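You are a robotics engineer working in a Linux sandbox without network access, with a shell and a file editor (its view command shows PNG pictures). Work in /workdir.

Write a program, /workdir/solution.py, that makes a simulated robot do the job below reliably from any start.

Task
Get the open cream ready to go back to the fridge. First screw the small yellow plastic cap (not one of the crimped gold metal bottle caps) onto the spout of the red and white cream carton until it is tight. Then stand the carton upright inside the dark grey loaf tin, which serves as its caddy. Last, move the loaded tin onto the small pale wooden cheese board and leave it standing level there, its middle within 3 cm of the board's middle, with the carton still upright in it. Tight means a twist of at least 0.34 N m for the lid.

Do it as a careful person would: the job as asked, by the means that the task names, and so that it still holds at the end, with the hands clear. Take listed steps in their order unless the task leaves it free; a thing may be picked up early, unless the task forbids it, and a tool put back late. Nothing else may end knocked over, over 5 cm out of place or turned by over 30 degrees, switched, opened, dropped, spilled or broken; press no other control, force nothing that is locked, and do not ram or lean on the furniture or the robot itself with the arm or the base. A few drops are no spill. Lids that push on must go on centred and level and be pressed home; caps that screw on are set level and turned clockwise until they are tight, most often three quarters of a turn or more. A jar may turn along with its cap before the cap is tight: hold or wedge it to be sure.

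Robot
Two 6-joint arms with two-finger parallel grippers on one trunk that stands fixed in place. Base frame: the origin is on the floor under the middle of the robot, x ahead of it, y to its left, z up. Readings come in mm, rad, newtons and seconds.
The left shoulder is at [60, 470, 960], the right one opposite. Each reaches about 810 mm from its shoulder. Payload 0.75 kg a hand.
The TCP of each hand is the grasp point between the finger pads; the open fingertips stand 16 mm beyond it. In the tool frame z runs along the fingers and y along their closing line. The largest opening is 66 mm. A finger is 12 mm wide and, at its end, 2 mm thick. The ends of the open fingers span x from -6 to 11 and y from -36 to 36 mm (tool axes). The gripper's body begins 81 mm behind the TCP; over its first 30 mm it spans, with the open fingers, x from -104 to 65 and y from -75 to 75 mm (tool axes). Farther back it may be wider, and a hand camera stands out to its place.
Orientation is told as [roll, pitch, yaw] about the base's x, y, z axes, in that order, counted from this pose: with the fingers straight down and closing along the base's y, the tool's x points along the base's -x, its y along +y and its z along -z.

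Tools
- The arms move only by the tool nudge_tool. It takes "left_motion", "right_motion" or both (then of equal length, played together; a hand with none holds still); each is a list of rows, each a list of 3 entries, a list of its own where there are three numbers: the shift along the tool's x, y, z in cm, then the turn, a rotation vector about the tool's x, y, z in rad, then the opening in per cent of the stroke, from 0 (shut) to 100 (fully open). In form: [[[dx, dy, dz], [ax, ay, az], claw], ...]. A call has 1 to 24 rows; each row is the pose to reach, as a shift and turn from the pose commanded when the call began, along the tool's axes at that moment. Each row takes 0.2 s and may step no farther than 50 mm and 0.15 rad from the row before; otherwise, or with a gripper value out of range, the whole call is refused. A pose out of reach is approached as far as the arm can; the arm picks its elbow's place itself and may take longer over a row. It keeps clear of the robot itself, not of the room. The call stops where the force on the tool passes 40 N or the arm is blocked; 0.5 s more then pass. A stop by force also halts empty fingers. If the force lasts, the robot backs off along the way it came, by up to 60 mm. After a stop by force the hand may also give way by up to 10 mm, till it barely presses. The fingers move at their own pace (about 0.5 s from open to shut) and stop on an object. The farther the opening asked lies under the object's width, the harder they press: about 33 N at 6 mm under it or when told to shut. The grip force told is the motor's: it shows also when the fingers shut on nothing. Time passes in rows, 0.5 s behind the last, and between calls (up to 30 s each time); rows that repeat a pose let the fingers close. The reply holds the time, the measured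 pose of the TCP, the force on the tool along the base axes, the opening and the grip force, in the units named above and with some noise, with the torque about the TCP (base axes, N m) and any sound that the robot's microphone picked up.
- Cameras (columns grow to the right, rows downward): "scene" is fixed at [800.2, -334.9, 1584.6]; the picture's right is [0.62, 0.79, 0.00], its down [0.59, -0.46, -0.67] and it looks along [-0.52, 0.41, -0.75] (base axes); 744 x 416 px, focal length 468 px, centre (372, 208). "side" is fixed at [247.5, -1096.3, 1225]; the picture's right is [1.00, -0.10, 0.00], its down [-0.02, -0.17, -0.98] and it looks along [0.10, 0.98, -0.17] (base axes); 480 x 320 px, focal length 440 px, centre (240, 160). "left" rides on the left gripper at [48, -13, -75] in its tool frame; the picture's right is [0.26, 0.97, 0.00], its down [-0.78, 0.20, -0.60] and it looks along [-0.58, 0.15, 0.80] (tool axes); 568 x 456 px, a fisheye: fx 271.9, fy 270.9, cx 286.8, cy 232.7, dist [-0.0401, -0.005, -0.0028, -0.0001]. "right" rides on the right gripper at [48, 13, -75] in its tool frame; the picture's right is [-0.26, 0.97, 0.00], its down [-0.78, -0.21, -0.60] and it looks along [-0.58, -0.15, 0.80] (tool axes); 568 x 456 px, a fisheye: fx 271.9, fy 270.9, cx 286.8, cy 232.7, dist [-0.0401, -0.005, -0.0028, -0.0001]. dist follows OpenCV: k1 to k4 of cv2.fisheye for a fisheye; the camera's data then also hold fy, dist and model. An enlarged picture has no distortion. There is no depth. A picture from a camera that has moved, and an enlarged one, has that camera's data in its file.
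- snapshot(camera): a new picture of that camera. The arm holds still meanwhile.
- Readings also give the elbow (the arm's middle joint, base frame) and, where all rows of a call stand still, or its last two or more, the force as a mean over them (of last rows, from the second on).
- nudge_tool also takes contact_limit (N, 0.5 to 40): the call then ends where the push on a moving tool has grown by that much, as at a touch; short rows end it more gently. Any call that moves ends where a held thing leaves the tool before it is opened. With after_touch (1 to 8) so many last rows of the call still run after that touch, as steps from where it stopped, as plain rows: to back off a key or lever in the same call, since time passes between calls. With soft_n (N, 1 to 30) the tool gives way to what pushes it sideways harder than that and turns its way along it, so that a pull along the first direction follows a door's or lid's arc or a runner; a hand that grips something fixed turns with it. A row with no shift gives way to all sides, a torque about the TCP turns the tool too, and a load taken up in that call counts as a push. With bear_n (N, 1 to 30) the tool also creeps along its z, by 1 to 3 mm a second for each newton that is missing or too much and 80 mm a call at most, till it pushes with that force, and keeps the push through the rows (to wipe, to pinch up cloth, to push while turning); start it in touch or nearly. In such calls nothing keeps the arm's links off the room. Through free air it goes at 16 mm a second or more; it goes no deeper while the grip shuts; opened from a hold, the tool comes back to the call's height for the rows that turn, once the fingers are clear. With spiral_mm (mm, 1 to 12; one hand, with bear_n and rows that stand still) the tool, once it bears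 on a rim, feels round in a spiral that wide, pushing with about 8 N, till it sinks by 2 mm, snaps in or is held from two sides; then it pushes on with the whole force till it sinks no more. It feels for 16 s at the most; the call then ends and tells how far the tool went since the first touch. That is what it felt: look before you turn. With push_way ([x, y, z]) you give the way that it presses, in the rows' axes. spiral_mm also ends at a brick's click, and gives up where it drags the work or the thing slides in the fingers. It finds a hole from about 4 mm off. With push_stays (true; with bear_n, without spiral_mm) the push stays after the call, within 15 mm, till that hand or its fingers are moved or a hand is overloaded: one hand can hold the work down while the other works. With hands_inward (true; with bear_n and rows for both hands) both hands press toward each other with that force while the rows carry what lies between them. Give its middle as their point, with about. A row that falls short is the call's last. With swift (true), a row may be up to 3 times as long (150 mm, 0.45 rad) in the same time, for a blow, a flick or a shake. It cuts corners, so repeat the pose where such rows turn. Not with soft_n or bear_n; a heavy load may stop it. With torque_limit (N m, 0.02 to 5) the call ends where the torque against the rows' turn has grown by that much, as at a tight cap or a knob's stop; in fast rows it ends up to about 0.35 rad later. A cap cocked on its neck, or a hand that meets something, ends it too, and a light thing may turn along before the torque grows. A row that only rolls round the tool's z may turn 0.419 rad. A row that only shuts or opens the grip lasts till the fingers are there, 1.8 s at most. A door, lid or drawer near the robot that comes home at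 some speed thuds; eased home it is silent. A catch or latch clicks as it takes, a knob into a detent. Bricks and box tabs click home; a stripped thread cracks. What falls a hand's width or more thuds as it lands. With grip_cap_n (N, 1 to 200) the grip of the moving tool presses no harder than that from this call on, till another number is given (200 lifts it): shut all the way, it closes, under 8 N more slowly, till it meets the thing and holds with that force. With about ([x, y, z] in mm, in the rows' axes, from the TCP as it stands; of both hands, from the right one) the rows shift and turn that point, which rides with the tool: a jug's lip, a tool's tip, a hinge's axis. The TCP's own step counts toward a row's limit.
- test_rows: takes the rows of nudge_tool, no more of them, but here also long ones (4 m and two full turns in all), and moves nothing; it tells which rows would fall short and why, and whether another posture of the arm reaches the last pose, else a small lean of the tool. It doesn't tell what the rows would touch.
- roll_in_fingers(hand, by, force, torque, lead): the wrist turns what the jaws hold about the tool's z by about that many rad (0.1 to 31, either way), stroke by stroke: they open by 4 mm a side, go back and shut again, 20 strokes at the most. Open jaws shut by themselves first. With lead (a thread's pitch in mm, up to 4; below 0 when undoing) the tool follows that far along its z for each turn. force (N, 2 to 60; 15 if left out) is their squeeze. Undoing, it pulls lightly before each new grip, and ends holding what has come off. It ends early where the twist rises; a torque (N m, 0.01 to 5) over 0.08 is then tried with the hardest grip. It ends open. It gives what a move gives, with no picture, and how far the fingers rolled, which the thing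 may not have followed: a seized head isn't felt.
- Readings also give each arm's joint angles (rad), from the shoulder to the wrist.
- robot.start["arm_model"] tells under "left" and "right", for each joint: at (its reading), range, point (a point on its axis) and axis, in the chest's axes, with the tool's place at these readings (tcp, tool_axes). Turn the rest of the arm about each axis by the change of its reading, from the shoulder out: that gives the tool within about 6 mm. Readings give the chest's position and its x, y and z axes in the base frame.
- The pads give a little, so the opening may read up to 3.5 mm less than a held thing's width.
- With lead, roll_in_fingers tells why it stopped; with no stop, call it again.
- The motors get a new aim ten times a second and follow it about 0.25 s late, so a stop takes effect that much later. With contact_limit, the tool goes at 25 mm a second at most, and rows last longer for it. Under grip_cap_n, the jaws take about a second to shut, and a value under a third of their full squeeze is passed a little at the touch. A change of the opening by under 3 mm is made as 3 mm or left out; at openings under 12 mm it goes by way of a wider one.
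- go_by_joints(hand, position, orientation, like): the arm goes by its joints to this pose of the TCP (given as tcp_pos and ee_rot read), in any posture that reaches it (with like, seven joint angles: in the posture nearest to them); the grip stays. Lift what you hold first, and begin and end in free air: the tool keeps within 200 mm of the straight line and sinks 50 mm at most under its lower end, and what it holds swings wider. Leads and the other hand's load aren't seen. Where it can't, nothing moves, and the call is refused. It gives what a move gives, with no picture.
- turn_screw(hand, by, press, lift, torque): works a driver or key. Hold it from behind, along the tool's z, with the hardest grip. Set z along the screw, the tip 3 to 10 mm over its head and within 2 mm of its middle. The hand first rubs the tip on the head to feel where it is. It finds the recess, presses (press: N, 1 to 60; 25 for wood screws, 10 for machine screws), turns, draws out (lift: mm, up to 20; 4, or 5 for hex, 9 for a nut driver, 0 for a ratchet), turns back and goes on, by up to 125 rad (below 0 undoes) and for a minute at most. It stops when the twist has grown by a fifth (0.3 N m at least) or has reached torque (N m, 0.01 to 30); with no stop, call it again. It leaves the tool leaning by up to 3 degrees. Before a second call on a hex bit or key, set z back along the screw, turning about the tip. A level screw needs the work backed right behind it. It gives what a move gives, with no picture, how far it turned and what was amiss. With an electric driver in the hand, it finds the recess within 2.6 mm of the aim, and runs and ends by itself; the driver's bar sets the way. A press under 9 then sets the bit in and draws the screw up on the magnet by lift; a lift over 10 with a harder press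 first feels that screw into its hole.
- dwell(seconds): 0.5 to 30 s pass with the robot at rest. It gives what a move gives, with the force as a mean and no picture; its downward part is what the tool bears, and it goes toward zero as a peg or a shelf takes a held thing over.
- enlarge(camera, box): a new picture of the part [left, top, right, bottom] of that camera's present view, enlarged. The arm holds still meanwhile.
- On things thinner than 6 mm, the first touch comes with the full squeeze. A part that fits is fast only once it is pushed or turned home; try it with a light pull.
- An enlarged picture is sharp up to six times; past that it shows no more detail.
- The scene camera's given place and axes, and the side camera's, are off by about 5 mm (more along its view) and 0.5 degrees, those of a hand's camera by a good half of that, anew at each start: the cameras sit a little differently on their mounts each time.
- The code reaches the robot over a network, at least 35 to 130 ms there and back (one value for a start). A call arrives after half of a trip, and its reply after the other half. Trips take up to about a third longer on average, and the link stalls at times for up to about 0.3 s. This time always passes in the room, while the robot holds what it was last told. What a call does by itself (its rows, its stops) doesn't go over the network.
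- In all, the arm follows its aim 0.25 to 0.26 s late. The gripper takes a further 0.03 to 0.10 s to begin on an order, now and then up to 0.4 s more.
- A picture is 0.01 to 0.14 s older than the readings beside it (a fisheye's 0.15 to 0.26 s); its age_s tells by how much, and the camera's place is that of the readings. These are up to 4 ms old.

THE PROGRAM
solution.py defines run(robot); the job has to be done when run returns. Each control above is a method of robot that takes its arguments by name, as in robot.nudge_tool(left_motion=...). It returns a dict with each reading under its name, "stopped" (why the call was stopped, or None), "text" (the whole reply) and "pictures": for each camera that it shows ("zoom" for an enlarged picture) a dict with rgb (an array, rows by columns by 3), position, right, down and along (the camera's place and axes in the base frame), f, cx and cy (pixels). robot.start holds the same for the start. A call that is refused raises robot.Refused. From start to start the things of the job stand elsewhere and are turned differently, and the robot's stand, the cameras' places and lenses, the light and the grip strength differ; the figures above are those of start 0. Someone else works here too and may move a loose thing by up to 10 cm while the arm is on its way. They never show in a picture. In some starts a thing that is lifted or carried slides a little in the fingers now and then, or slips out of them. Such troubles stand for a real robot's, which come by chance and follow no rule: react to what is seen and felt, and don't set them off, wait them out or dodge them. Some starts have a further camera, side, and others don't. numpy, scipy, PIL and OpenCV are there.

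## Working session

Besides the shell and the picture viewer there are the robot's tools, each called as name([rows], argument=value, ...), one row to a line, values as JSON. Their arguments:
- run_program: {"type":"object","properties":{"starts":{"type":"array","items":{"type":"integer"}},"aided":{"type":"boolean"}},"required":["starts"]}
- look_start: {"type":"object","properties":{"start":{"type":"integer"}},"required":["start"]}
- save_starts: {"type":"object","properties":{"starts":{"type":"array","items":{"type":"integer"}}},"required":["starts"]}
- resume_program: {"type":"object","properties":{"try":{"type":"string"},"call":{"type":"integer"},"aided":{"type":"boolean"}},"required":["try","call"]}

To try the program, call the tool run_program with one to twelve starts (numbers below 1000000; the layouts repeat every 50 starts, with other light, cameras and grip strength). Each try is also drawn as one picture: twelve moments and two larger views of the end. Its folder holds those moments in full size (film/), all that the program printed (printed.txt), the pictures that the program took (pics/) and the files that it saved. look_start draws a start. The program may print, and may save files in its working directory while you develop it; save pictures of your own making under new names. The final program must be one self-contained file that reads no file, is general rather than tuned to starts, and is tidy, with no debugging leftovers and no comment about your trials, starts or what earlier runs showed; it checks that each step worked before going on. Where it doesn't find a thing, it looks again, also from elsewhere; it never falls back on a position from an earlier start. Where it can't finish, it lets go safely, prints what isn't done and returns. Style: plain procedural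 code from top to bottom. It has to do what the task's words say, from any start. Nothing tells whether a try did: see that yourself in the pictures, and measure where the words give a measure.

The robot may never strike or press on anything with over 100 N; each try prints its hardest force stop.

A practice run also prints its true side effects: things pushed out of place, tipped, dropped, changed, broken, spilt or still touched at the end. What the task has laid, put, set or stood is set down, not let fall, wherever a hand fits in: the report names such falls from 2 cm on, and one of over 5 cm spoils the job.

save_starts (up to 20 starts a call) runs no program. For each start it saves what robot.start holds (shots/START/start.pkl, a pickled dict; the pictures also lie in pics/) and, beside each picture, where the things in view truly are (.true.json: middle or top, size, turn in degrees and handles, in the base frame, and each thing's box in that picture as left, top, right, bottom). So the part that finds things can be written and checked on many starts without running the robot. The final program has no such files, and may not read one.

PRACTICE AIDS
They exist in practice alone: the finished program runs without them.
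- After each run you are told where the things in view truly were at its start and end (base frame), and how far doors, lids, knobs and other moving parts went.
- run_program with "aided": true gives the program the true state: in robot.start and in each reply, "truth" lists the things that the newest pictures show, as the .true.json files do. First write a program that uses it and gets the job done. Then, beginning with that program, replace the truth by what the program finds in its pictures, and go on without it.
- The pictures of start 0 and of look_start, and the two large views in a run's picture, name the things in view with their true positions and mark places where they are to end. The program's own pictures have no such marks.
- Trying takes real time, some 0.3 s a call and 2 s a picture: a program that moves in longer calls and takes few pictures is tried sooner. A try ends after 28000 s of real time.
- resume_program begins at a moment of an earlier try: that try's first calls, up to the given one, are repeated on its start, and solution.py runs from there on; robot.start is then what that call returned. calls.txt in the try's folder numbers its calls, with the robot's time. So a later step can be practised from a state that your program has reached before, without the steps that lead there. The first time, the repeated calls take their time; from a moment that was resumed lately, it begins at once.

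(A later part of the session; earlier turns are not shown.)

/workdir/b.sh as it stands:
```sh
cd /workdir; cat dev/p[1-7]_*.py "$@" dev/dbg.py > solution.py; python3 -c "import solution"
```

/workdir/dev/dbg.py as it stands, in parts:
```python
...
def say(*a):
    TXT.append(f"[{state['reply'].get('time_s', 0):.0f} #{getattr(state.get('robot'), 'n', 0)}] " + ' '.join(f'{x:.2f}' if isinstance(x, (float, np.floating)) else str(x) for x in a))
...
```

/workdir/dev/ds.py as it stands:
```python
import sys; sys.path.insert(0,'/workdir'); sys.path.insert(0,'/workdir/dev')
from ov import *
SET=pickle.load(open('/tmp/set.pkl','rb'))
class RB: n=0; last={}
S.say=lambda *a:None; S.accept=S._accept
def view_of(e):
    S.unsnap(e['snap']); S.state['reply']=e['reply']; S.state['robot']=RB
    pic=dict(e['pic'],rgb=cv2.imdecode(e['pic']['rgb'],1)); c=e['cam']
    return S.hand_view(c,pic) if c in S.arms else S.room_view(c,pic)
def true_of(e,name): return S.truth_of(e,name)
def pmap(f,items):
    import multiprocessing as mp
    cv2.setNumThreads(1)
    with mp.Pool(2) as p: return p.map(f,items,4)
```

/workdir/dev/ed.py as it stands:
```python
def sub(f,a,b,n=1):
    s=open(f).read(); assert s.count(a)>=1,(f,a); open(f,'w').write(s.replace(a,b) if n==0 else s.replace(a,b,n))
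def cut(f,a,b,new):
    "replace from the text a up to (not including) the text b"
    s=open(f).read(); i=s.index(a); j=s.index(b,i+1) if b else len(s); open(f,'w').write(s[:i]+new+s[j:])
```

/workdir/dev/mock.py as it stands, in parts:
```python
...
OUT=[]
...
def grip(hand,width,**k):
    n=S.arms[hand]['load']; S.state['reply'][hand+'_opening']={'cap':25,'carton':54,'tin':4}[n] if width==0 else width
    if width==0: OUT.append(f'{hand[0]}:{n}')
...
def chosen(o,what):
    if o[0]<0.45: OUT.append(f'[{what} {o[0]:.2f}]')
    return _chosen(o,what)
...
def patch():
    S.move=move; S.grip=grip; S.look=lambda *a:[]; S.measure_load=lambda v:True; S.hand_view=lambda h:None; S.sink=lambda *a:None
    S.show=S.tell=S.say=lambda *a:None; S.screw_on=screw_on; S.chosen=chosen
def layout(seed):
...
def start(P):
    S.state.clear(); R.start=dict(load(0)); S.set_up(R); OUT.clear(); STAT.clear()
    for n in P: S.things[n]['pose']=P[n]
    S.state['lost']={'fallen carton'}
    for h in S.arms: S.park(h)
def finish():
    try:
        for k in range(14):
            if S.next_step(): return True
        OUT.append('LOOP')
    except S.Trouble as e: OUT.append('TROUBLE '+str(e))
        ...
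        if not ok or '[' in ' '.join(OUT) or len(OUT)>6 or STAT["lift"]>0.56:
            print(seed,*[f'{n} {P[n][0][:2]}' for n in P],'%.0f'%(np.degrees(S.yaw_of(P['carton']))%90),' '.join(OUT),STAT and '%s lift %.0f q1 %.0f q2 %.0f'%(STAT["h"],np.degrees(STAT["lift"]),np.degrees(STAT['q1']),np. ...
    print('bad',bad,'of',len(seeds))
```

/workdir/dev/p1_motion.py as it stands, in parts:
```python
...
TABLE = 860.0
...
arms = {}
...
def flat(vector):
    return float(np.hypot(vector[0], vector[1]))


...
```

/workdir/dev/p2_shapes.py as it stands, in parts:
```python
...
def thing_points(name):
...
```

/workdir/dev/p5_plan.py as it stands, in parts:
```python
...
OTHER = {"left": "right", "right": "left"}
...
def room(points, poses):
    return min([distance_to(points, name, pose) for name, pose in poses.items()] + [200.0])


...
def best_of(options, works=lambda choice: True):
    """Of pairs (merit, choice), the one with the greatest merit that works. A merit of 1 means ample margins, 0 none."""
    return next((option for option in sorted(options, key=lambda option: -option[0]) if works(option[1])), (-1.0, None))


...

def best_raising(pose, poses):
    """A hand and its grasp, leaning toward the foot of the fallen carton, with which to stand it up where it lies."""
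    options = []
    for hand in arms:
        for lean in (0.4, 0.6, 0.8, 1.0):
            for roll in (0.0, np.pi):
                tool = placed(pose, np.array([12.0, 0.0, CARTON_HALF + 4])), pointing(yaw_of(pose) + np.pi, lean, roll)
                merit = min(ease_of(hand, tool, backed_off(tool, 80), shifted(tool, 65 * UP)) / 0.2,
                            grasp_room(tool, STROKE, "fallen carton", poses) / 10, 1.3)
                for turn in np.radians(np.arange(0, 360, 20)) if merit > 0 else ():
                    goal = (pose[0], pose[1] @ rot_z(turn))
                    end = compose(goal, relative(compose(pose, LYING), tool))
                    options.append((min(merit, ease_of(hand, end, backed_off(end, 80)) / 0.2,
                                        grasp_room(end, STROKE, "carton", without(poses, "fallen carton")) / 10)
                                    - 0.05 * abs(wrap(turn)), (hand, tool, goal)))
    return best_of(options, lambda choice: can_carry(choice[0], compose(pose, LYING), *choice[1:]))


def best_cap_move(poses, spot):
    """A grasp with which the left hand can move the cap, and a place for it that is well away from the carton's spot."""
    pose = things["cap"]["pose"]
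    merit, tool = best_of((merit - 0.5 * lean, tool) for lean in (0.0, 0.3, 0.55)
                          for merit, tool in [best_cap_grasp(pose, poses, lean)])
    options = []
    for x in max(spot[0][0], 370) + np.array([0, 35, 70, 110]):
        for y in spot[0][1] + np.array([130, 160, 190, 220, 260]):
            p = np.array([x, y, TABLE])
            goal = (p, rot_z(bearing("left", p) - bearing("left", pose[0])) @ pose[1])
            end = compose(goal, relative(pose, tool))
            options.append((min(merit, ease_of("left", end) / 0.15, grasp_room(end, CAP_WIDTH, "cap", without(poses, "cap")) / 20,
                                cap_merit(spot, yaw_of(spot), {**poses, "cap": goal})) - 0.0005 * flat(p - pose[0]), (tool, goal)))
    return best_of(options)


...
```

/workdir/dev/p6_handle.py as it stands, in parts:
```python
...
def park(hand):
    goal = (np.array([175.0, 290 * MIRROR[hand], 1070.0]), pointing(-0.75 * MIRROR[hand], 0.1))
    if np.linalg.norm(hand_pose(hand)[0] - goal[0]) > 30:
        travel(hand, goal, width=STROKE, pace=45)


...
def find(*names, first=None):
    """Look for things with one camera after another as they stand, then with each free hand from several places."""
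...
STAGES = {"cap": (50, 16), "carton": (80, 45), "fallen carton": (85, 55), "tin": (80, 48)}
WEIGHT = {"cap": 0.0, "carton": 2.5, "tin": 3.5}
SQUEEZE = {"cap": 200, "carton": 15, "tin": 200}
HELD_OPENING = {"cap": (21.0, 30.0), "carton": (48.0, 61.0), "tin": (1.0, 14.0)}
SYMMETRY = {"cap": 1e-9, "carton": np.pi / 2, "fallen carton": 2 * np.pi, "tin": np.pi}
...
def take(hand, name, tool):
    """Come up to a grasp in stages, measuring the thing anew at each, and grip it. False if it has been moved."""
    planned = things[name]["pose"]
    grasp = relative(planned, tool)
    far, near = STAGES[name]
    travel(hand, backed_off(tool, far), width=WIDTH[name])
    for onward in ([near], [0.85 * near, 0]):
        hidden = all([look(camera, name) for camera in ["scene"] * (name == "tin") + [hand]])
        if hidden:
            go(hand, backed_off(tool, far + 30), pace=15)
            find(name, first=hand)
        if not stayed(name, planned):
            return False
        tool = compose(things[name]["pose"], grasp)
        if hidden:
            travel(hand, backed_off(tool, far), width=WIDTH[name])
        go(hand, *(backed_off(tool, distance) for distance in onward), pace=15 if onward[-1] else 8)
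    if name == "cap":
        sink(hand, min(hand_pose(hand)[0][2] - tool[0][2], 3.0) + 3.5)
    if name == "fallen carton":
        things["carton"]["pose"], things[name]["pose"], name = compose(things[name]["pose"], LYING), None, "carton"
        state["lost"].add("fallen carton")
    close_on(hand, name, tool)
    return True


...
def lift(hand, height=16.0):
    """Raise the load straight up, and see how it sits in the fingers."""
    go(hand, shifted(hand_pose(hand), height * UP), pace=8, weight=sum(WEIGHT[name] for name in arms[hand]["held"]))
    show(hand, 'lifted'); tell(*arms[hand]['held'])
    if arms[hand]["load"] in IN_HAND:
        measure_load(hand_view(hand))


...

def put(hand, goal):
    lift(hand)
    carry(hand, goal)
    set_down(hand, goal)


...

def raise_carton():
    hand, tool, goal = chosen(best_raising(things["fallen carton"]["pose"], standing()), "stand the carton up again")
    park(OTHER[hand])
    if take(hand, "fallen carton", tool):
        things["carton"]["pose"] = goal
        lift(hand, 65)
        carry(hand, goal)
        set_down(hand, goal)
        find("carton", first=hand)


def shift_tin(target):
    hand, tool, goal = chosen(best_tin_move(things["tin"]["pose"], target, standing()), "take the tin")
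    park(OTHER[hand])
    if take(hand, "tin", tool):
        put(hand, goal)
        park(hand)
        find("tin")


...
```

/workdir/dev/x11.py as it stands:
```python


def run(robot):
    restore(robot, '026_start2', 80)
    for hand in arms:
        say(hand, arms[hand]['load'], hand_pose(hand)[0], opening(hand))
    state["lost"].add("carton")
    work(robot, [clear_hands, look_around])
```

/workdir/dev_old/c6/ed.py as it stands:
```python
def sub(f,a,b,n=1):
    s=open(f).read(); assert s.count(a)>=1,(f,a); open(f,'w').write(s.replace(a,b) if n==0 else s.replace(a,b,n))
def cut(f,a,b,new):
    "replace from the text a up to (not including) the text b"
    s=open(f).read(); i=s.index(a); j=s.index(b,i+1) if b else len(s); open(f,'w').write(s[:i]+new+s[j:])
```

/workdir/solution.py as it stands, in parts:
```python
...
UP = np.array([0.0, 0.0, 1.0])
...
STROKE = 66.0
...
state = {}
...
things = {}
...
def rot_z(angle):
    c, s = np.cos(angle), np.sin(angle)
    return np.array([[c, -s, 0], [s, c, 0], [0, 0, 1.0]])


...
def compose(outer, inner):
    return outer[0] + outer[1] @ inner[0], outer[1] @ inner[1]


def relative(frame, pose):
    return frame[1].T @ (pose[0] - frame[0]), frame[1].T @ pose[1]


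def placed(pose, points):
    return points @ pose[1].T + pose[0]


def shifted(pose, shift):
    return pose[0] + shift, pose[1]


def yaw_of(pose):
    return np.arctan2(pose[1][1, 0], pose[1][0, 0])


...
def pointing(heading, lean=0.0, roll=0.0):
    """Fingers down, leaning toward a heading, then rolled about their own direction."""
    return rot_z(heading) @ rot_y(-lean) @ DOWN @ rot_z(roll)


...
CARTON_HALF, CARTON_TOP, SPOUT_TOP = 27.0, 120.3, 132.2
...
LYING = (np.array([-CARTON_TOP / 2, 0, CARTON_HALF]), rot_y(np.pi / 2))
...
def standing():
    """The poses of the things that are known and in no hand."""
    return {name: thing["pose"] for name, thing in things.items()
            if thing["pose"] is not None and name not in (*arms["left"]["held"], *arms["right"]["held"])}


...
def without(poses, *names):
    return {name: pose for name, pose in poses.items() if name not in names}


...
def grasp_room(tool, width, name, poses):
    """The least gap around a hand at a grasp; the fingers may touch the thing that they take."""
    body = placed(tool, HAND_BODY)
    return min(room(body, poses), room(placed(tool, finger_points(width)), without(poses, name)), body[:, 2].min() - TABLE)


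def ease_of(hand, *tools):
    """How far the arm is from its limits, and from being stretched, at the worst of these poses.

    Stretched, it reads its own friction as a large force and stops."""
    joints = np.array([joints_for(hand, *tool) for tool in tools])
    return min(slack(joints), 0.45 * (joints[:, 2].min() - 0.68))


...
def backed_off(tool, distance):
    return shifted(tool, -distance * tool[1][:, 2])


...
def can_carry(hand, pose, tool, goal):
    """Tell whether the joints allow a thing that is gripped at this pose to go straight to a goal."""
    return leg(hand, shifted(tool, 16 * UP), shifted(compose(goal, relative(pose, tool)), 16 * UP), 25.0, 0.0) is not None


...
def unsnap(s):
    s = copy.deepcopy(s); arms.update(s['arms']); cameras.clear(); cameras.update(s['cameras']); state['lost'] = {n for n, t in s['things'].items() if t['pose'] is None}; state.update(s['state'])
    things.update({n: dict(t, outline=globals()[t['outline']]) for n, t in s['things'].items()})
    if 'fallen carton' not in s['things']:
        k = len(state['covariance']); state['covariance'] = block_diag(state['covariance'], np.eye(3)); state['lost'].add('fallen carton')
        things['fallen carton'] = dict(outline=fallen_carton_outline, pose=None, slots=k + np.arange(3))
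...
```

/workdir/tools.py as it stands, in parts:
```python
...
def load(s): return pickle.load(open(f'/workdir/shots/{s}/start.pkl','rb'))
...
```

```bash
cd /workdir; sleep 120; cat /tmp/r_moved.txt; ps aux | grep "t38" | head -3; cat dev/t38.py
```

```text
('board', 'hand') n 242 in view 242 found 76 wrong [('23_13', 81, 159), ('23_5', 8, 29), ('23_5', 78, 48), ('26_12', 52, 41), ('26_16', 32, 53), ('26_17', 43, 53), ('26_17', 66, 53), ('30_12', 48, 43), ('30_18', 84, 22), ('30_60', 82, 45)] 10
('board', 'scene') n 51 in view 51 found 49 wrong [] 0
('board', 'side') n 4 in view 4 found 2 wrong [('30_17', 2, 57)] 1
('board*', 'hand') n 31 in view 31 found 0 wrong [] 0
('board*', 'scene') n 31 in view 31 found 15 wrong [] 0
('cap', 'hand') n 89 in view 89 found 38 wrong [] 0
('cap', 'scene') n 6 in view 6 found 5 wrong [] 0
('cap', 'side') n 4 in view 3 found 3 wrong [] 0
('carton', 'hand') n 125 in view 125 found 65 wrong [('30_13', 5, 15)] 1
('carton', 'scene') n 36 in view 36 found 25 wrong [] 0
('carton', 'side') n 5 in view 5 found 2 wrong [('30_19', 2, 47)] 1
('tin', 'hand') n 229 in view 229 found 37 wrong [('23_6', 11, 23), ('26_0', 5, 131)] 2
('tin', 'scene') n 40 in view 40 found 38 wrong [] 0
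('tin', 'side') n 5 in view 5 found 3 wrong [('23_1', 2, 61)] 1
agent     3305  0.0  0.0   4320  2644 ?        S    04:21   0:00 grep t38
"regression: see() with the thing known (tracking), displaced (moved by someone) and unknown"
from ds import *
import collections
mode=sys.argv[1]; step=int(sys.argv[2]); names=sys.argv[3].split(',') if len(sys.argv)>3 else list(S.NAMES)[:4]
def one(e):
    out=[]
    for name in names:
        v=view_of(e); t=true_of(e,name)
        if name not in S.standing(): continue
        if e['cam'] in S.arms:
            for h in S.arms: S.hide_load(v,h)
        known=S.things[name]['pose']; ref=np.array(t['centre'][:2]) if t else known[0][:2]
        cov=name=='board' and S.board_covered()
        if mode=='unknown':
            if cov or e['cam']=='side': continue
            S.things[name]['pose']=None; S.state['lost'].add(name)
        if mode=='moved':
            a=e['n']*2.4; S.things[name]['pose']=S.shifted(known,(40+e['n']*7%60)*np.array([np.cos(a),np.sin(a),0]))
        ok=S.see(v,[name],[n for n in S.things if n!=name]); err=S.flat(S.things[name]['pose'][0][:2]-ref) if ok else None
        out.append((name+('*' if cov else ''),e['cam'] if e['cam'] not in S.arms else 'hand',bool(t),err,e['run'][1:].replace('start',''),e['n']))
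    return out
R=sum(pmap(one,[e for e in SET if not(e['run']=='030_start12' and e['n']>151)][::step]),[])
for key in sorted({r[:2] for r in R}):
    r=[x for x in R if x[:2]==key]; bad=[x for x in r if x[3] is not None and x[3]>14]
    print(key,'n',len(r),'in view',sum(x[2] for x in r),'found',sum(x[3] is not None for x in r),'wrong',[(x[4],x[5],int(x[3])) for x in bad][:12],len(bad))
```

```bash
cd /workdir; sh b.sh dev/x11.py
```

```text
(no output)
```

resume_program(try="026_start2", call=80, aided=true)

```text
start 2: the program ran to its end; ended at 141 s after 18 calls; force stops 0; side effects: cream carton tipped; picture: runs/031_start2/film.png
truly, at the start (base frame, mm): light cream carton middle [411.0, 125.0, 926.0], turned 130.0 degrees; loaf tin top [373.0, -174.0, 864.0], turned 90.0 degrees; loaf tin middle [373.0, -174.0, 895.0], turned 90.0 degrees; cheese board middle [525.0, -53.0, 872.0], turned 90.0 degrees; lid middle [420.0, 207.0, 865.0], turned 90.0 degrees; butter dish middle [650.0, 67.0, 872.0], turned 90.0 degrees
truly, at the end (base frame, mm): light cream carton middle [411.0, 29.0, 888.0], turned -71.0 degrees; loaf tin top [373.0, -174.0, 864.0], turned 90.0 degrees; loaf tin middle [373.0, -174.0, 895.0], turned 90.0 degrees; cheese board middle [525.0, -53.0, 872.0], turned 90.0 degrees; lid middle [436.0, -30.0, 887.0], turned -157.0 degrees
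trouble: there is no room to stand the carton up again
trouble: there is no room to stand the carton up again
trouble: there is no room to stand the carton up again
trouble: there is no room to stand the carton up again
trouble: there is no room to stand the carton up again
trouble: there is no room to stand the carton up again
trouble: there is no room to stand the carton up again
trouble: there is no room to stand the carton up again
trouble: there is no room to stand the carton up again
not done: the carton does not stand in the tin; the tin does not stand on the board
```

```bash
cd /workdir; head -12 runs/031_start2/trace.txt | cut -c1-250; cat > dev/t41.py <<'E'
import sys; sys.path.insert(0,'/workdir'); sys.path.insert(0,'/workdir/dev')
import numpy as np, pickle, solution as S
from solution import *
L=pickle.load(open('/workdir/runs/031_start2/log.pkl','rb'))
unsnap(L[-3]['snap']); state['reply']=[x['r'] for x in L if 'left_opening' in x['r']][-1]
pose=things['fallen carton']['pose']; poses=standing(); print(pose[0],np.degrees(yaw_of(pose)),list(poses))
for hand in arms:
    for lean in (0.0,0.2,0.4,0.6,0.8,1.0):
        for roll in (0.0,np.pi):
            tool = placed(pose, np.array([12.0, 0.0, CARTON_HALF + 4])), pointing(yaw_of(pose) + np.pi, lean, roll)
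            e=ease_of(hand, tool, backed_off(tool, 80), shifted(tool, 65 * UP)); g=grasp_room(tool, STROKE, "fallen carton", poses)
            best=[]
            for turn in np.radians(np.arange(0,360,20)):
                goal = (pose[0], pose[1] @ rot_z(turn)); end = compose(goal, relative(compose(pose, LYING), tool))
                best.append((round(min(ease_of(hand, end, backed_off(end, 80)) / 0.2,grasp_room(end, STROKE, "carton", without(poses, "fallen carton")) / 10),2),int(np.degrees(turn)),can_carry(hand,compose(pose,LYING),tool,goal)))
            print(hand,lean,round(roll),'ease %.2f room %.0f'%(e,g),sorted(best)[::-1][:3])
E
python3 dev/t41.py
```

```text
[135 #80] left None [ 176.1  291.1 1072.4] 65.90
[135 #80] right None [ 171.  -290.5 1069.8] 65.90
[135 #81]   seen scene board [525.5 -50.3] 90 q0.74 e[0.5 2.7] tin [ 373.3 -169.7] 90 q0.66 e[0.3 4.3]
[135 #82]   seen scene tin [ 373.4 -169.6] 89 q0.66 e[0.4 4.4] board [525.6 -50.4] 90 q0.74 e[0.6 2.6]
[135 #82]   seen scene fallen carton [410.3  37.8] -67 q0.53 e[-0.7  8.8]
[135 #82] TROUBLE there is no room to stand the carton up again
[135 #82]    TRUE cap [436, -30, 887] y-157 t91 carton [411, 29, 888] y-71 t91 tin [373, -174, 895] y90 t0 board [525, -53, 872] y90 t0
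[135 #83]   seen scene board [525.6 -50.6] 90 q0.74 e[0.6 2.4] tin [ 373.6 -169.5] 90 q0.67 e[0.6 4.5] fallen carton [410.5  37.7] -67 q0.53 e[-0.5  8.7]
[135 #84]   seen scene tin [ 373.7 -169.5] 89 q0.66 e[0.7 4.5] fallen carton [410.5  37.7] -67 q0.53 e[-0.5  8.7] board [525.6 -50.6] 90 q0.73 e[0.6 2.4]
[135 #84] TROUBLE there is no room to stand the carton up again
[135 #84]    TRUE cap [436, -30, 887] y-157 t91 carton [411, 29, 888] y-71 t91 tin [373, -174, 895] y90 t0 board [525, -53, 872] y90 t0
[135 #85]   seen scene board [525.6 -50.6] 90 q0.73 e[0.6 2.4] tin [ 373.7 -169.5] 89 q0.67 e[0.7 4.5] fallen carton [410.6  37.7] -67 q0.52 e[-0.4  8.7]
[410.8  37.6 860. ] -66.88300481198311 ['tin', 'board', 'fallen carton']
left 0.0 0 ease -0.22 room 5 [(np.float64(-4.33), 340, True), (np.float64(-4.33), 320, True), (np.float64(-4.33), 300, True)]
left 0.0 3 ease -0.22 room 7 [(np.float64(1.01), 340, True), (np.float64(1.01), 320, True), (np.float64(1.01), 59, True)]
left 0.2 0 ease -0.22 room 5 [(np.float64(-1.71), 340, True), (np.float64(-1.71), 320, True), (np.float64(-1.71), 300, True)]
left 0.2 3 ease -0.22 room 7 [(np.float64(2.53), 340, True), (1.95, 40, True), (np.float64(1.9), 320, True)]
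left 0.4 0 ease -0.22 room 1 [(np.float64(1.27), 340, True), (np.float64(1.27), 320, True), (np.float64(1.27), 59, True)]
left 0.4 3 ease -0.22 room 6 [(np.float64(2.49), 340, True), (2.4, 40, True), (np.float64(1.87), 59, True)]
left 0.6 0 ease -0.25 room -12 [(np.float64(2.3), 340, True), (np.float64(2.1), 59, True), (1.74, 40, True)]
left 0.6 3 ease -0.25 room -0 [(np.float64(2.3), 340, True), (np.float64(2.1), 59, True), (1.74, 40, True)]
left 0.8 0 ease -0.40 room -14 [(np.float64(2.04), 340, True), (2.03, 40, True), (np.float64(1.86), 59, True)]
left 0.8 3 ease -0.40 room -7 [(np.float64(2.04), 340, True), (2.03, 40, True), (np.float64(1.86), 59, True)]
left 1.0 0 ease -0.54 room -20 [(1.93, 0, True), (np.float64(1.87), 40, True), (np.float64(1.7), 340, True)]
left 1.0 3 ease -0.54 room -21 [(np.float64(2.0), 20, True), (np.float64(1.94), 0, True), (np.float64(1.87), 40, True)]
right 0.0 0 ease -0.23 room 5 [(np.float64(-4.33), 340, False), (np.float64(-4.33), 320, False), (np.float64(-4.33), 280, False)]
right 0.0 3 ease -0.23 room 7 [(0.83, 59, True), (-1.25, 239, True), (-1.26, 20, True)]
right 0.2 0 ease -0.23 room 5 [(np.float64(-1.71), 239, False), (np.float64(-1.71), 220, False), (np.float64(-1.71), 200, False)]
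right 0.2 3 ease -0.23 room 7 [(np.float64(0.86), 59, False), (np.float64(-0.55), 80, False), (np.float64(-0.63), 100, False)]
right 0.4 0 ease -0.03 room 1 [(np.float64(0.91), 80, False), (np.float64(0.79), 59, False), (np.float64(-0.08), 100, False)]
right 0.4 3 ease -0.03 room 6 [(np.float64(0.91), 80, False), (np.float64(0.79), 59, False), (np.float64(-0.1), 100, False)]
right 0.6 0 ease 0.07 room -12 [(np.float64(1.36), 80, False), (np.float64(0.66), 59, False), (np.float64(0.53), 180, False)]
right 0.6 3 ease 0.07 room -0 [(np.float64(1.25), 80, False), (np.float64(0.66), 59, False), (np.float64(0.29), 100, False)]
right 0.8 0 ease 0.14 room -14 [(np.float64(1.23), 80, False), (np.float64(0.96), 100, False), (np.float64(0.72), 180, False)]
right 0.8 3 ease 0.14 room -7 [(np.float64(1.23), 80, False), (np.float64(1.2), 100, False), (np.float64(0.92), 160, False)]
right 1.0 0 ease 0.19 room -20 [(np.float64(1.29), 140, False), (np.float64(1.22), 100, False), (np.float64(0.97), 160, False)]
right 1.0 3 ease 0.19 room -21 [(np.float64(1.37), 119, False), (np.float64(1.29), 140, False), (np.float64(1.22), 100, False)]
```

View /workdir/runs/031_start2/film.png

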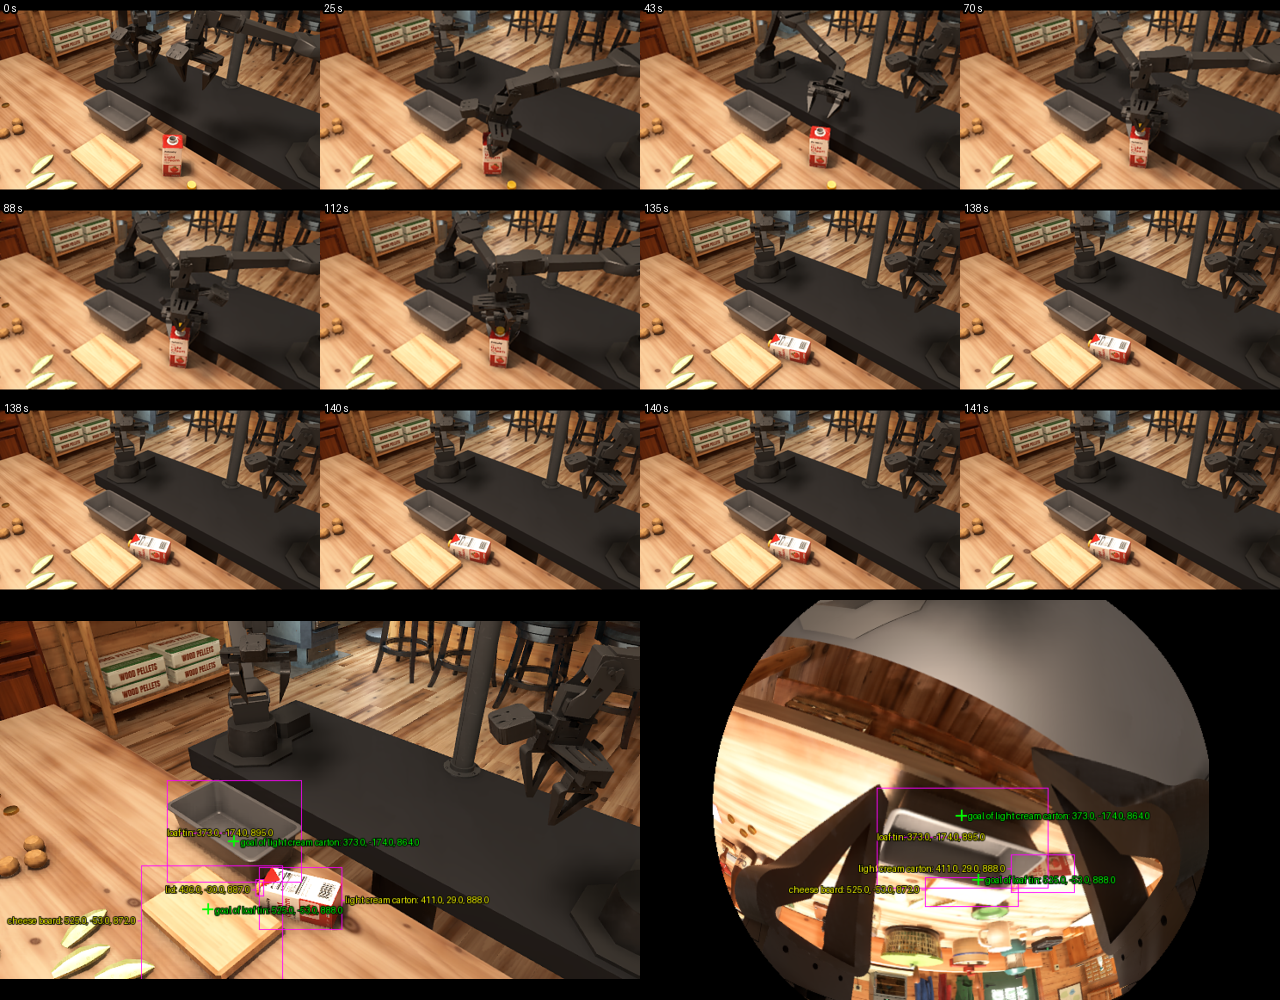

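```bash
cd /workdir; mkdir -p dev_old/c7; cp dev/p[1-7]_*.py dev_old/c7/; cd dev; python3 - <<'E'
from ed import sub, cut
cut('p5_plan.py','def best_raising(','def best_cap_move(','''def lying_grasps(pose, poses, along, leans):
    """Merit, hand and pose of grasps across the fallen carton, this far from its middle and leaning toward its foot."""
    grasps = []
    for hand in arms:
        for lean in leans:
            for roll in (0.0, np.pi):
                tool = placed(pose, np.array([along, 0.0, CARTON_HALF + 6])), pointing(yaw_of(pose) + np.pi, lean, roll)
                grasps.append((min(ease_of(hand, tool, backed_off(tool, 80), shifted(tool, 60 * UP)) / 0.2,
                                   grasp_room(tool, STROKE, "fallen carton", poses) / 8, 1.3), hand, tool))
    return sorted((grasp for grasp in grasps if grasp[0] > 0), key=lambda grasp: -grasp[0])


def best_raising(pose, poses):
    """A hand and a grasp with which to stand the fallen carton up where it lies, and how it is then to stand."""
    options, lying, others = [], compose(pose, LYING), without(poses, "fallen carton")
    for merit, hand, tool in lying_grasps(pose, poses, 16.0, (0.15, 0.4, 0.6, 0.8, 1.0)):
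        for turn in np.radians(np.arange(-160, 181, 20)):
            goal = (pose[0], pose[1] @ rot_z(turn))
            end = compose(goal, relative(lying, tool))
            options.append((min(merit, ease_of(hand, end, backed_off(end, 80)) / 0.2, grasp_room(end, STROKE, "carton", others) / 10)
                            - 0.05 * abs(turn), (hand, tool, goal)))
    return best_of([option for option in options if option[0] > 0], lambda choice: can_carry(choice[0], lying, *choice[1:]))


def best_relaying(pose, poses):
    """A hand and a grasp with which to move the fallen carton, and a place where it can then be stood up."""
    options, corners, others = [], thing_points("fallen carton")[::3], without(poses, "fallen carton")
    for merit, hand, tool in lying_grasps(pose, poses, 0.0, np.linspace(-0.9, 0.9, 7))[:4]:
        for x in poses["tin"][0][0] + np.array([15, 50]):
            for y in np.arange(-280, 281, 40):
                for turn in np.radians(np.arange(-90, 91, 30)):
                    goal = (np.array([x, y, TABLE]), pose[1] @ rot_z(turn))
                    end = compose(goal, relative(pose, tool))
                    fit = min(ease_of(hand, end, backed_off(end, 80)) / 0.2, room(placed(goal, corners), others) / 35)
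                    if fit > 0.3:
                        options.append((min(merit, fit, grasp_room(end, STROKE, "fallen carton", others) / 10) + 0.1 * min(fit, 1.5)
                                        - 0.0005 * flat(goal[0] - pose[0]) - 0.05 * abs(turn), (hand, tool, goal)))
    return best_of(options, lambda choice: can_carry(choice[0], pose, *choice[1:]) and best_raising(choice[2], others)[0] > 0.6)


''')
sub('p6_handle.py','''    if name == "fallen carton":
        things["carton"]["pose"], things[name]["pose"], name = compose(things[name]["pose"], LYING), None, "carton"
        state["lost"].add("fallen carton")
''','')
sub('p6_handle.py','''WEIGHT = {"cap": 0.0, "carton": 2.5, "tin": 3.5}
SQUEEZE = {"cap": 200, "carton": 15, "tin": 200}
HELD_OPENING = {"cap": (21.0, 30.0), "carton": (48.0, 61.0), "tin": (1.0, 14.0)}''','''WEIGHT = {"cap": 0.0, "carton": 2.5, "fallen carton": 2.5, "tin": 3.5}
SQUEEZE = {"cap": 200, "carton": 15, "fallen carton": 15, "tin": 200}
HELD_OPENING = {"cap": (21.0, 30.0), "carton": (48.0, 61.0), "fallen carton": (48.0, 61.0), "tin": (1.0, 14.0)}''')
cut('p6_handle.py','def raise_carton(','def shift_tin(','''def raise_carton():
    """Stand the fallen carton up again, or first lay it where there is room for that."""
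    pose, poses = things["fallen carton"]["pose"], standing()
    option = best_raising(pose, poses)
    at_once = option[0] > 0.35
    hand, tool, goal = chosen(option if at_once else best_relaying(pose, poses), "stand the carton up again")
    say('raise', at_once, hand, goal[0], np.degrees(yaw_of(goal)))
    park(OTHER[hand])
    if not take(hand, "fallen carton", tool):
        return
    if at_once:
        arms[hand].update(load="carton", held={"carton": compose(arms[hand]["held"]["fallen carton"], LYING)})
        things["carton"]["pose"], things["fallen carton"]["pose"] = goal, None
        state["lost"].add("fallen carton")
    put(hand, goal, 60.0 if at_once else 35.0)
    find("carton" if at_once else "fallen carton", first=hand)


''')
sub('p6_handle.py','''def put(hand, goal):
    lift(hand)''','''def put(hand, goal, height=16.0):
    lift(hand, height)''')
sub('mock.py',"{'cap':25,'carton':54,'tin':4}","{'cap':25,'carton':54,'tin':4,'fallen carton':54}")
E
cat > mock2.py <<'E'
"dry run with a fallen carton"
from mock import *
patch(); bad=0; seeds=range(int(sys.argv[1]),int(sys.argv[2]))
for seed in seeds:
    P=layout(seed); del P['cap'],P['carton']; g=np.random.default_rng(seed+1000)
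    while True:
        f=(np.array([P['tin'][0][0]+g.uniform(-20,90),g.uniform(P['tin'][0][1]+50,280),860.]),S.rot_z(g.uniform(0,6.3)))
        if S.room(S.placed(f,S.thing_points('fallen carton')),P)>3: break
    P['fallen carton']=f; t0=time.time(); start(P); S.state['cap']='tight'; S.state['lost']=set(); ok=finish(); bad+=not ok
    print(seed,*[f'{n} {P[n][0][:2]}' for n in P],'%.0f'%np.degrees(S.yaw_of(f)),' '.join(OUT),'%.0fs'%(time.time()-t0),flush=True)
print('bad',bad,'of',len(seeds))
E
cd ..; sh b.sh; cd dev; (timeout 550 python3 mock2.py 0 25 > /tmp/m1.txt 2>&1 &) ; timeout 550 python3 mock2.py 25 50 > /tmp/m2.txt 2>&1; sleep 20; cat /tmp/m1.txt /tmp/m2.txt | cut -c1-230
```

```text
0 board [ 560. -140.] tin [ 385. -244.] fallen carton [423.  92.] 170 l:fallen carton l:carton r:carton r:tin 2s
1 board [ 525. -135.] tin [354. -56.] fallen carton [439. 218.] 39 l:fallen carton l:carton r:carton r:tin 2s
2 board [561. -50.] tin [ 393. -131.] fallen carton [417. 254.] 126 l:fallen carton l:carton r:carton r:tin 2s
3 board [525. -97.] tin [352. -40.] fallen carton [405. 213.] -99 l:fallen carton l:carton r:carton r:tin 1s
4 board [525.  22.] tin [364. -96.] fallen carton [386. 156.] -58 l:fallen carton l:carton r:carton r:tin 1s
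5 board [559. -47.] tin [ 398. -290.] fallen carton [387. 244.] 104 l:fallen carton l:carton r:carton r:tin 1s
6 board [525. -78.] tin [ 368. -117.] fallen carton [385. 141.] 108 l:fallen carton r:carton r:tin 1s
7 board [507. -92.] tin [331. -67.] fallen carton [319. 225.] -128 l:fallen carton r:carton r:tin 1s
8 board [525. -31.] tin [ 374. -207.] fallen carton [372. 198.] 78 l:fallen carton l:carton r:carton r:tin 2s
9 board [517. -31.] tin [345.  10.] fallen carton [356. 242.] -140 l:fallen carton l:carton r:carton r:tin 1s
10 board [511.   9.] tin [362. -66.] fallen carton [353. 143.] -29 l:fallen carton l:carton r:carton l:tin 1s
11 board [525. -50.] tin [ 360. -246.] fallen carton [371.  72.] 77 l:fallen carton r:carton r:tin 1s
12 board [525.  30.] tin [ 414. -201.] fallen carton [427. 185.] 86 l:fallen carton l:carton r:carton r:tin 1s
13 board [563.   6.] tin [ 411. -228.] fallen carton [440. 148.] 86 l:fallen carton l:carton r:carton r:tin 1s
14 board [539. -64.] tin [ 371. -246.] fallen carton [399.  83.] -36 l:fallen carton l:fallen carton l:carton r:carton r:tin 2s
15 board [560. -78.] tin [415. -44.] fallen carton [435. 172.] -129 l:fallen carton l:carton r:carton r:tin 1s
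16 board [ 525. -111.] tin [ 354. -125.] fallen carton [359.  82.] 128 l:fallen carton r:carton r:tin 1s
17 board [507. -40.] tin [ 350. -177.] fallen carton [431. 207.] -9 l:fallen carton l:carton r:carton r:tin 2s
18 board [525. -11.] tin [ 372. -226.] fallen carton [383.  97.] 175 l:fallen carton l:carton r:carton r:tin 2s
19 board [525.  25.] tin [348. -94.] fallen carton [352.  84.] 169 l:fallen carton r:carton l:tin 1s
20 board [530. -25.] tin [ 377. -144.] fallen carton [411. 109.] -106 [stand the carton up again 0.38] l:fallen carton l:carton r:carton r:tin 2s
21 board [543. -12.] tin [397. -22.] fallen carton [454. 173.] 157 l:fallen carton l:carton r:carton r:tin 1s
22 board [ 525. -104.] tin [379. -13.] fallen carton [359. 260.] -147 l:fallen carton l:carton r:carton r:tin 1s
23 board [ 546. -117.] tin [399. -13.] fallen carton [416. 257.] -32 l:fallen carton l:carton r:carton r:tin 1s
24 board [525. -11.] tin [ 368. -237.] fallen carton [446. 192.] -114 l:fallen carton l:carton r:carton r:tin 1s
bad 0 of 25
25 board [ 525. -140.] tin [ 374. -120.] fallen carton [444. 150.] 59 l:fallen carton r:carton r:tin 1s
26 board [548. -31.] tin [379.   9.] fallen carton [363. 185.] 177 [stand the carton up again -1.00] TROUBLE there is no room to stand the carton up again 0s
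27 board [518. -76.] tin [ 348. -157.] fallen carton [331. 111.] -156 l:fallen carton r:carton r:tin 1s
28 board [566.  -2.] tin [ 421. -238.] fallen carton [421. 204.] 171 l:fallen carton l:carton r:carton r:tin 1s
29 board [525. -49.] tin [ 363. -158.] fallen carton [435. 211.] 18 l:fallen carton l:carton r:carton r:tin 2s
30 board [525. -63.] tin [349. -82.] fallen carton [392. 277.] -109 l:fallen carton l:carton r:carton r:tin 2s
31 board [525. -26.] tin [360. -10.] fallen carton [416. 268.] -121 l:fallen carton l:carton r:carton r:tin 1s
32 board [525. -37.] tin [ 368. -137.] fallen carton [427. 134.] 130 l:fallen carton r:carton r:tin 1s
33 board [525. -38.] tin [ 348. -162.] fallen carton [419. 230.] -28 l:fallen carton l:carton r:carton r:tin 2s
34 board [525. -52.] tin [ 347. -251.] fallen carton [428. 205.] 51 l:fallen carton l:carton r:carton r:tin 2s
35 board [ 536. -173.] tin [373. -92.] fallen carton [457. 126.] 2 l:fallen carton l:fallen carton l:carton r:carton r:tin 2s
36 board [525. -29.] tin [381.  72.] fallen carton [393. 248.] 179 [stand the carton up again -1.00] TROUBLE there is no room to stand the carton up again 0s
37 board [ 548. -128.] tin [ 379. -138.] fallen carton [409. 125.] -87 [stand the carton up again 0.38] l:fallen carton l:carton r:carton r:tin 1s
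38 board [525. -53.] tin [ 377. -230.] fallen carton [399.  77.] -135 l:fallen carton l:carton r:carton r:tin 1s
39 board [525. -43.] tin [ 377. -143.] fallen carton [441. 168.] -40 l:fallen carton l:fallen carton l:carton r:carton r:tin 2s
40 board [ 508. -115.] tin [351. -59.] fallen carton [423. 217.] -103 l:fallen carton l:carton r:carton r:tin 1s
41 board [550.  27.] tin [ 348. -102.] fallen carton [377. 168.] -179 l:fallen carton r:carton l:tin 1s
42 board [448.  64.] tin [ 361. -222.] fallen carton [434. 271.] -159 l:fallen carton l:carton r:carton r:tin 1s
43 board [505.  93.] tin [ 362. -244.] fallen carton [375. 202.] 135 l:fallen carton l:carton r:carton r:tin 1s
44 board [ 525. -103.] tin [370. -99.] fallen carton [352. 233.] 12 l:fallen carton l:carton r:carton r:tin 2s
45 board [525. -19.] tin [359.  56.] fallen carton [400. 237.] -162 l:fallen carton l:fallen carton r:tin l:carton r:carton r:tin 2s
46 board [ 525. -107.] tin [358. -78.] fallen carton [348. 222.] -124 l:fallen carton r:carton r:tin 1s
47 board [525.  -5.] tin [353. -50.] fallen carton [396. 219.] 98 l:fallen carton l:carton r:carton l:tin 2s
48 board [525. -33.] tin [363.   2.] fallen carton [367. 216.] 36 l:fallen carton l:carton r:carton r:tin 1s
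49 board [ 525. -120.] tin [349. -23.] fallen carton [379. 260.] -88 l:fallen carton l:carton r:carton r:tin 1s
bad 2 of 25
```

```bash
cd /workdir; sh b.sh dev/x11.py
```

```text
(no output)
```

resume_program(try="026_start2", call=80, aided=true)

```text
start 2: the program ran to its end; ended at 530 s after 221 calls; force stops 0; side effects: none; picture: runs/032_start2/film.png
truly, at the start (base frame, mm): light cream carton middle [411.0, 125.0, 926.0], turned 130.0 degrees; loaf tin top [373.0, -174.0, 864.0], turned 90.0 degrees; loaf tin middle [373.0, -174.0, 895.0], turned 90.0 degrees; cheese board middle [525.0, -53.0, 872.0], turned 90.0 degrees; lid middle [420.0, 207.0, 865.0], turned 90.0 degrees; butter dish middle [650.0, 67.0, 872.0], turned 90.0 degrees
truly, at the end (base frame, mm): light cream carton middle [549.0, -4.0, 955.0], turned 81.0 degrees; loaf tin top [546.0, -63.0, 889.0], turned 81.0 degrees; loaf tin middle [546.0, -63.0, 920.0], turned 81.0 degrees; cheese board middle [546.0, -63.0, 872.0], turned 81.0 degrees
trouble: the carton is not in the right hand
trouble: the fallen carton is not in the left hand
trouble: the carton is not in the right hand
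done
```

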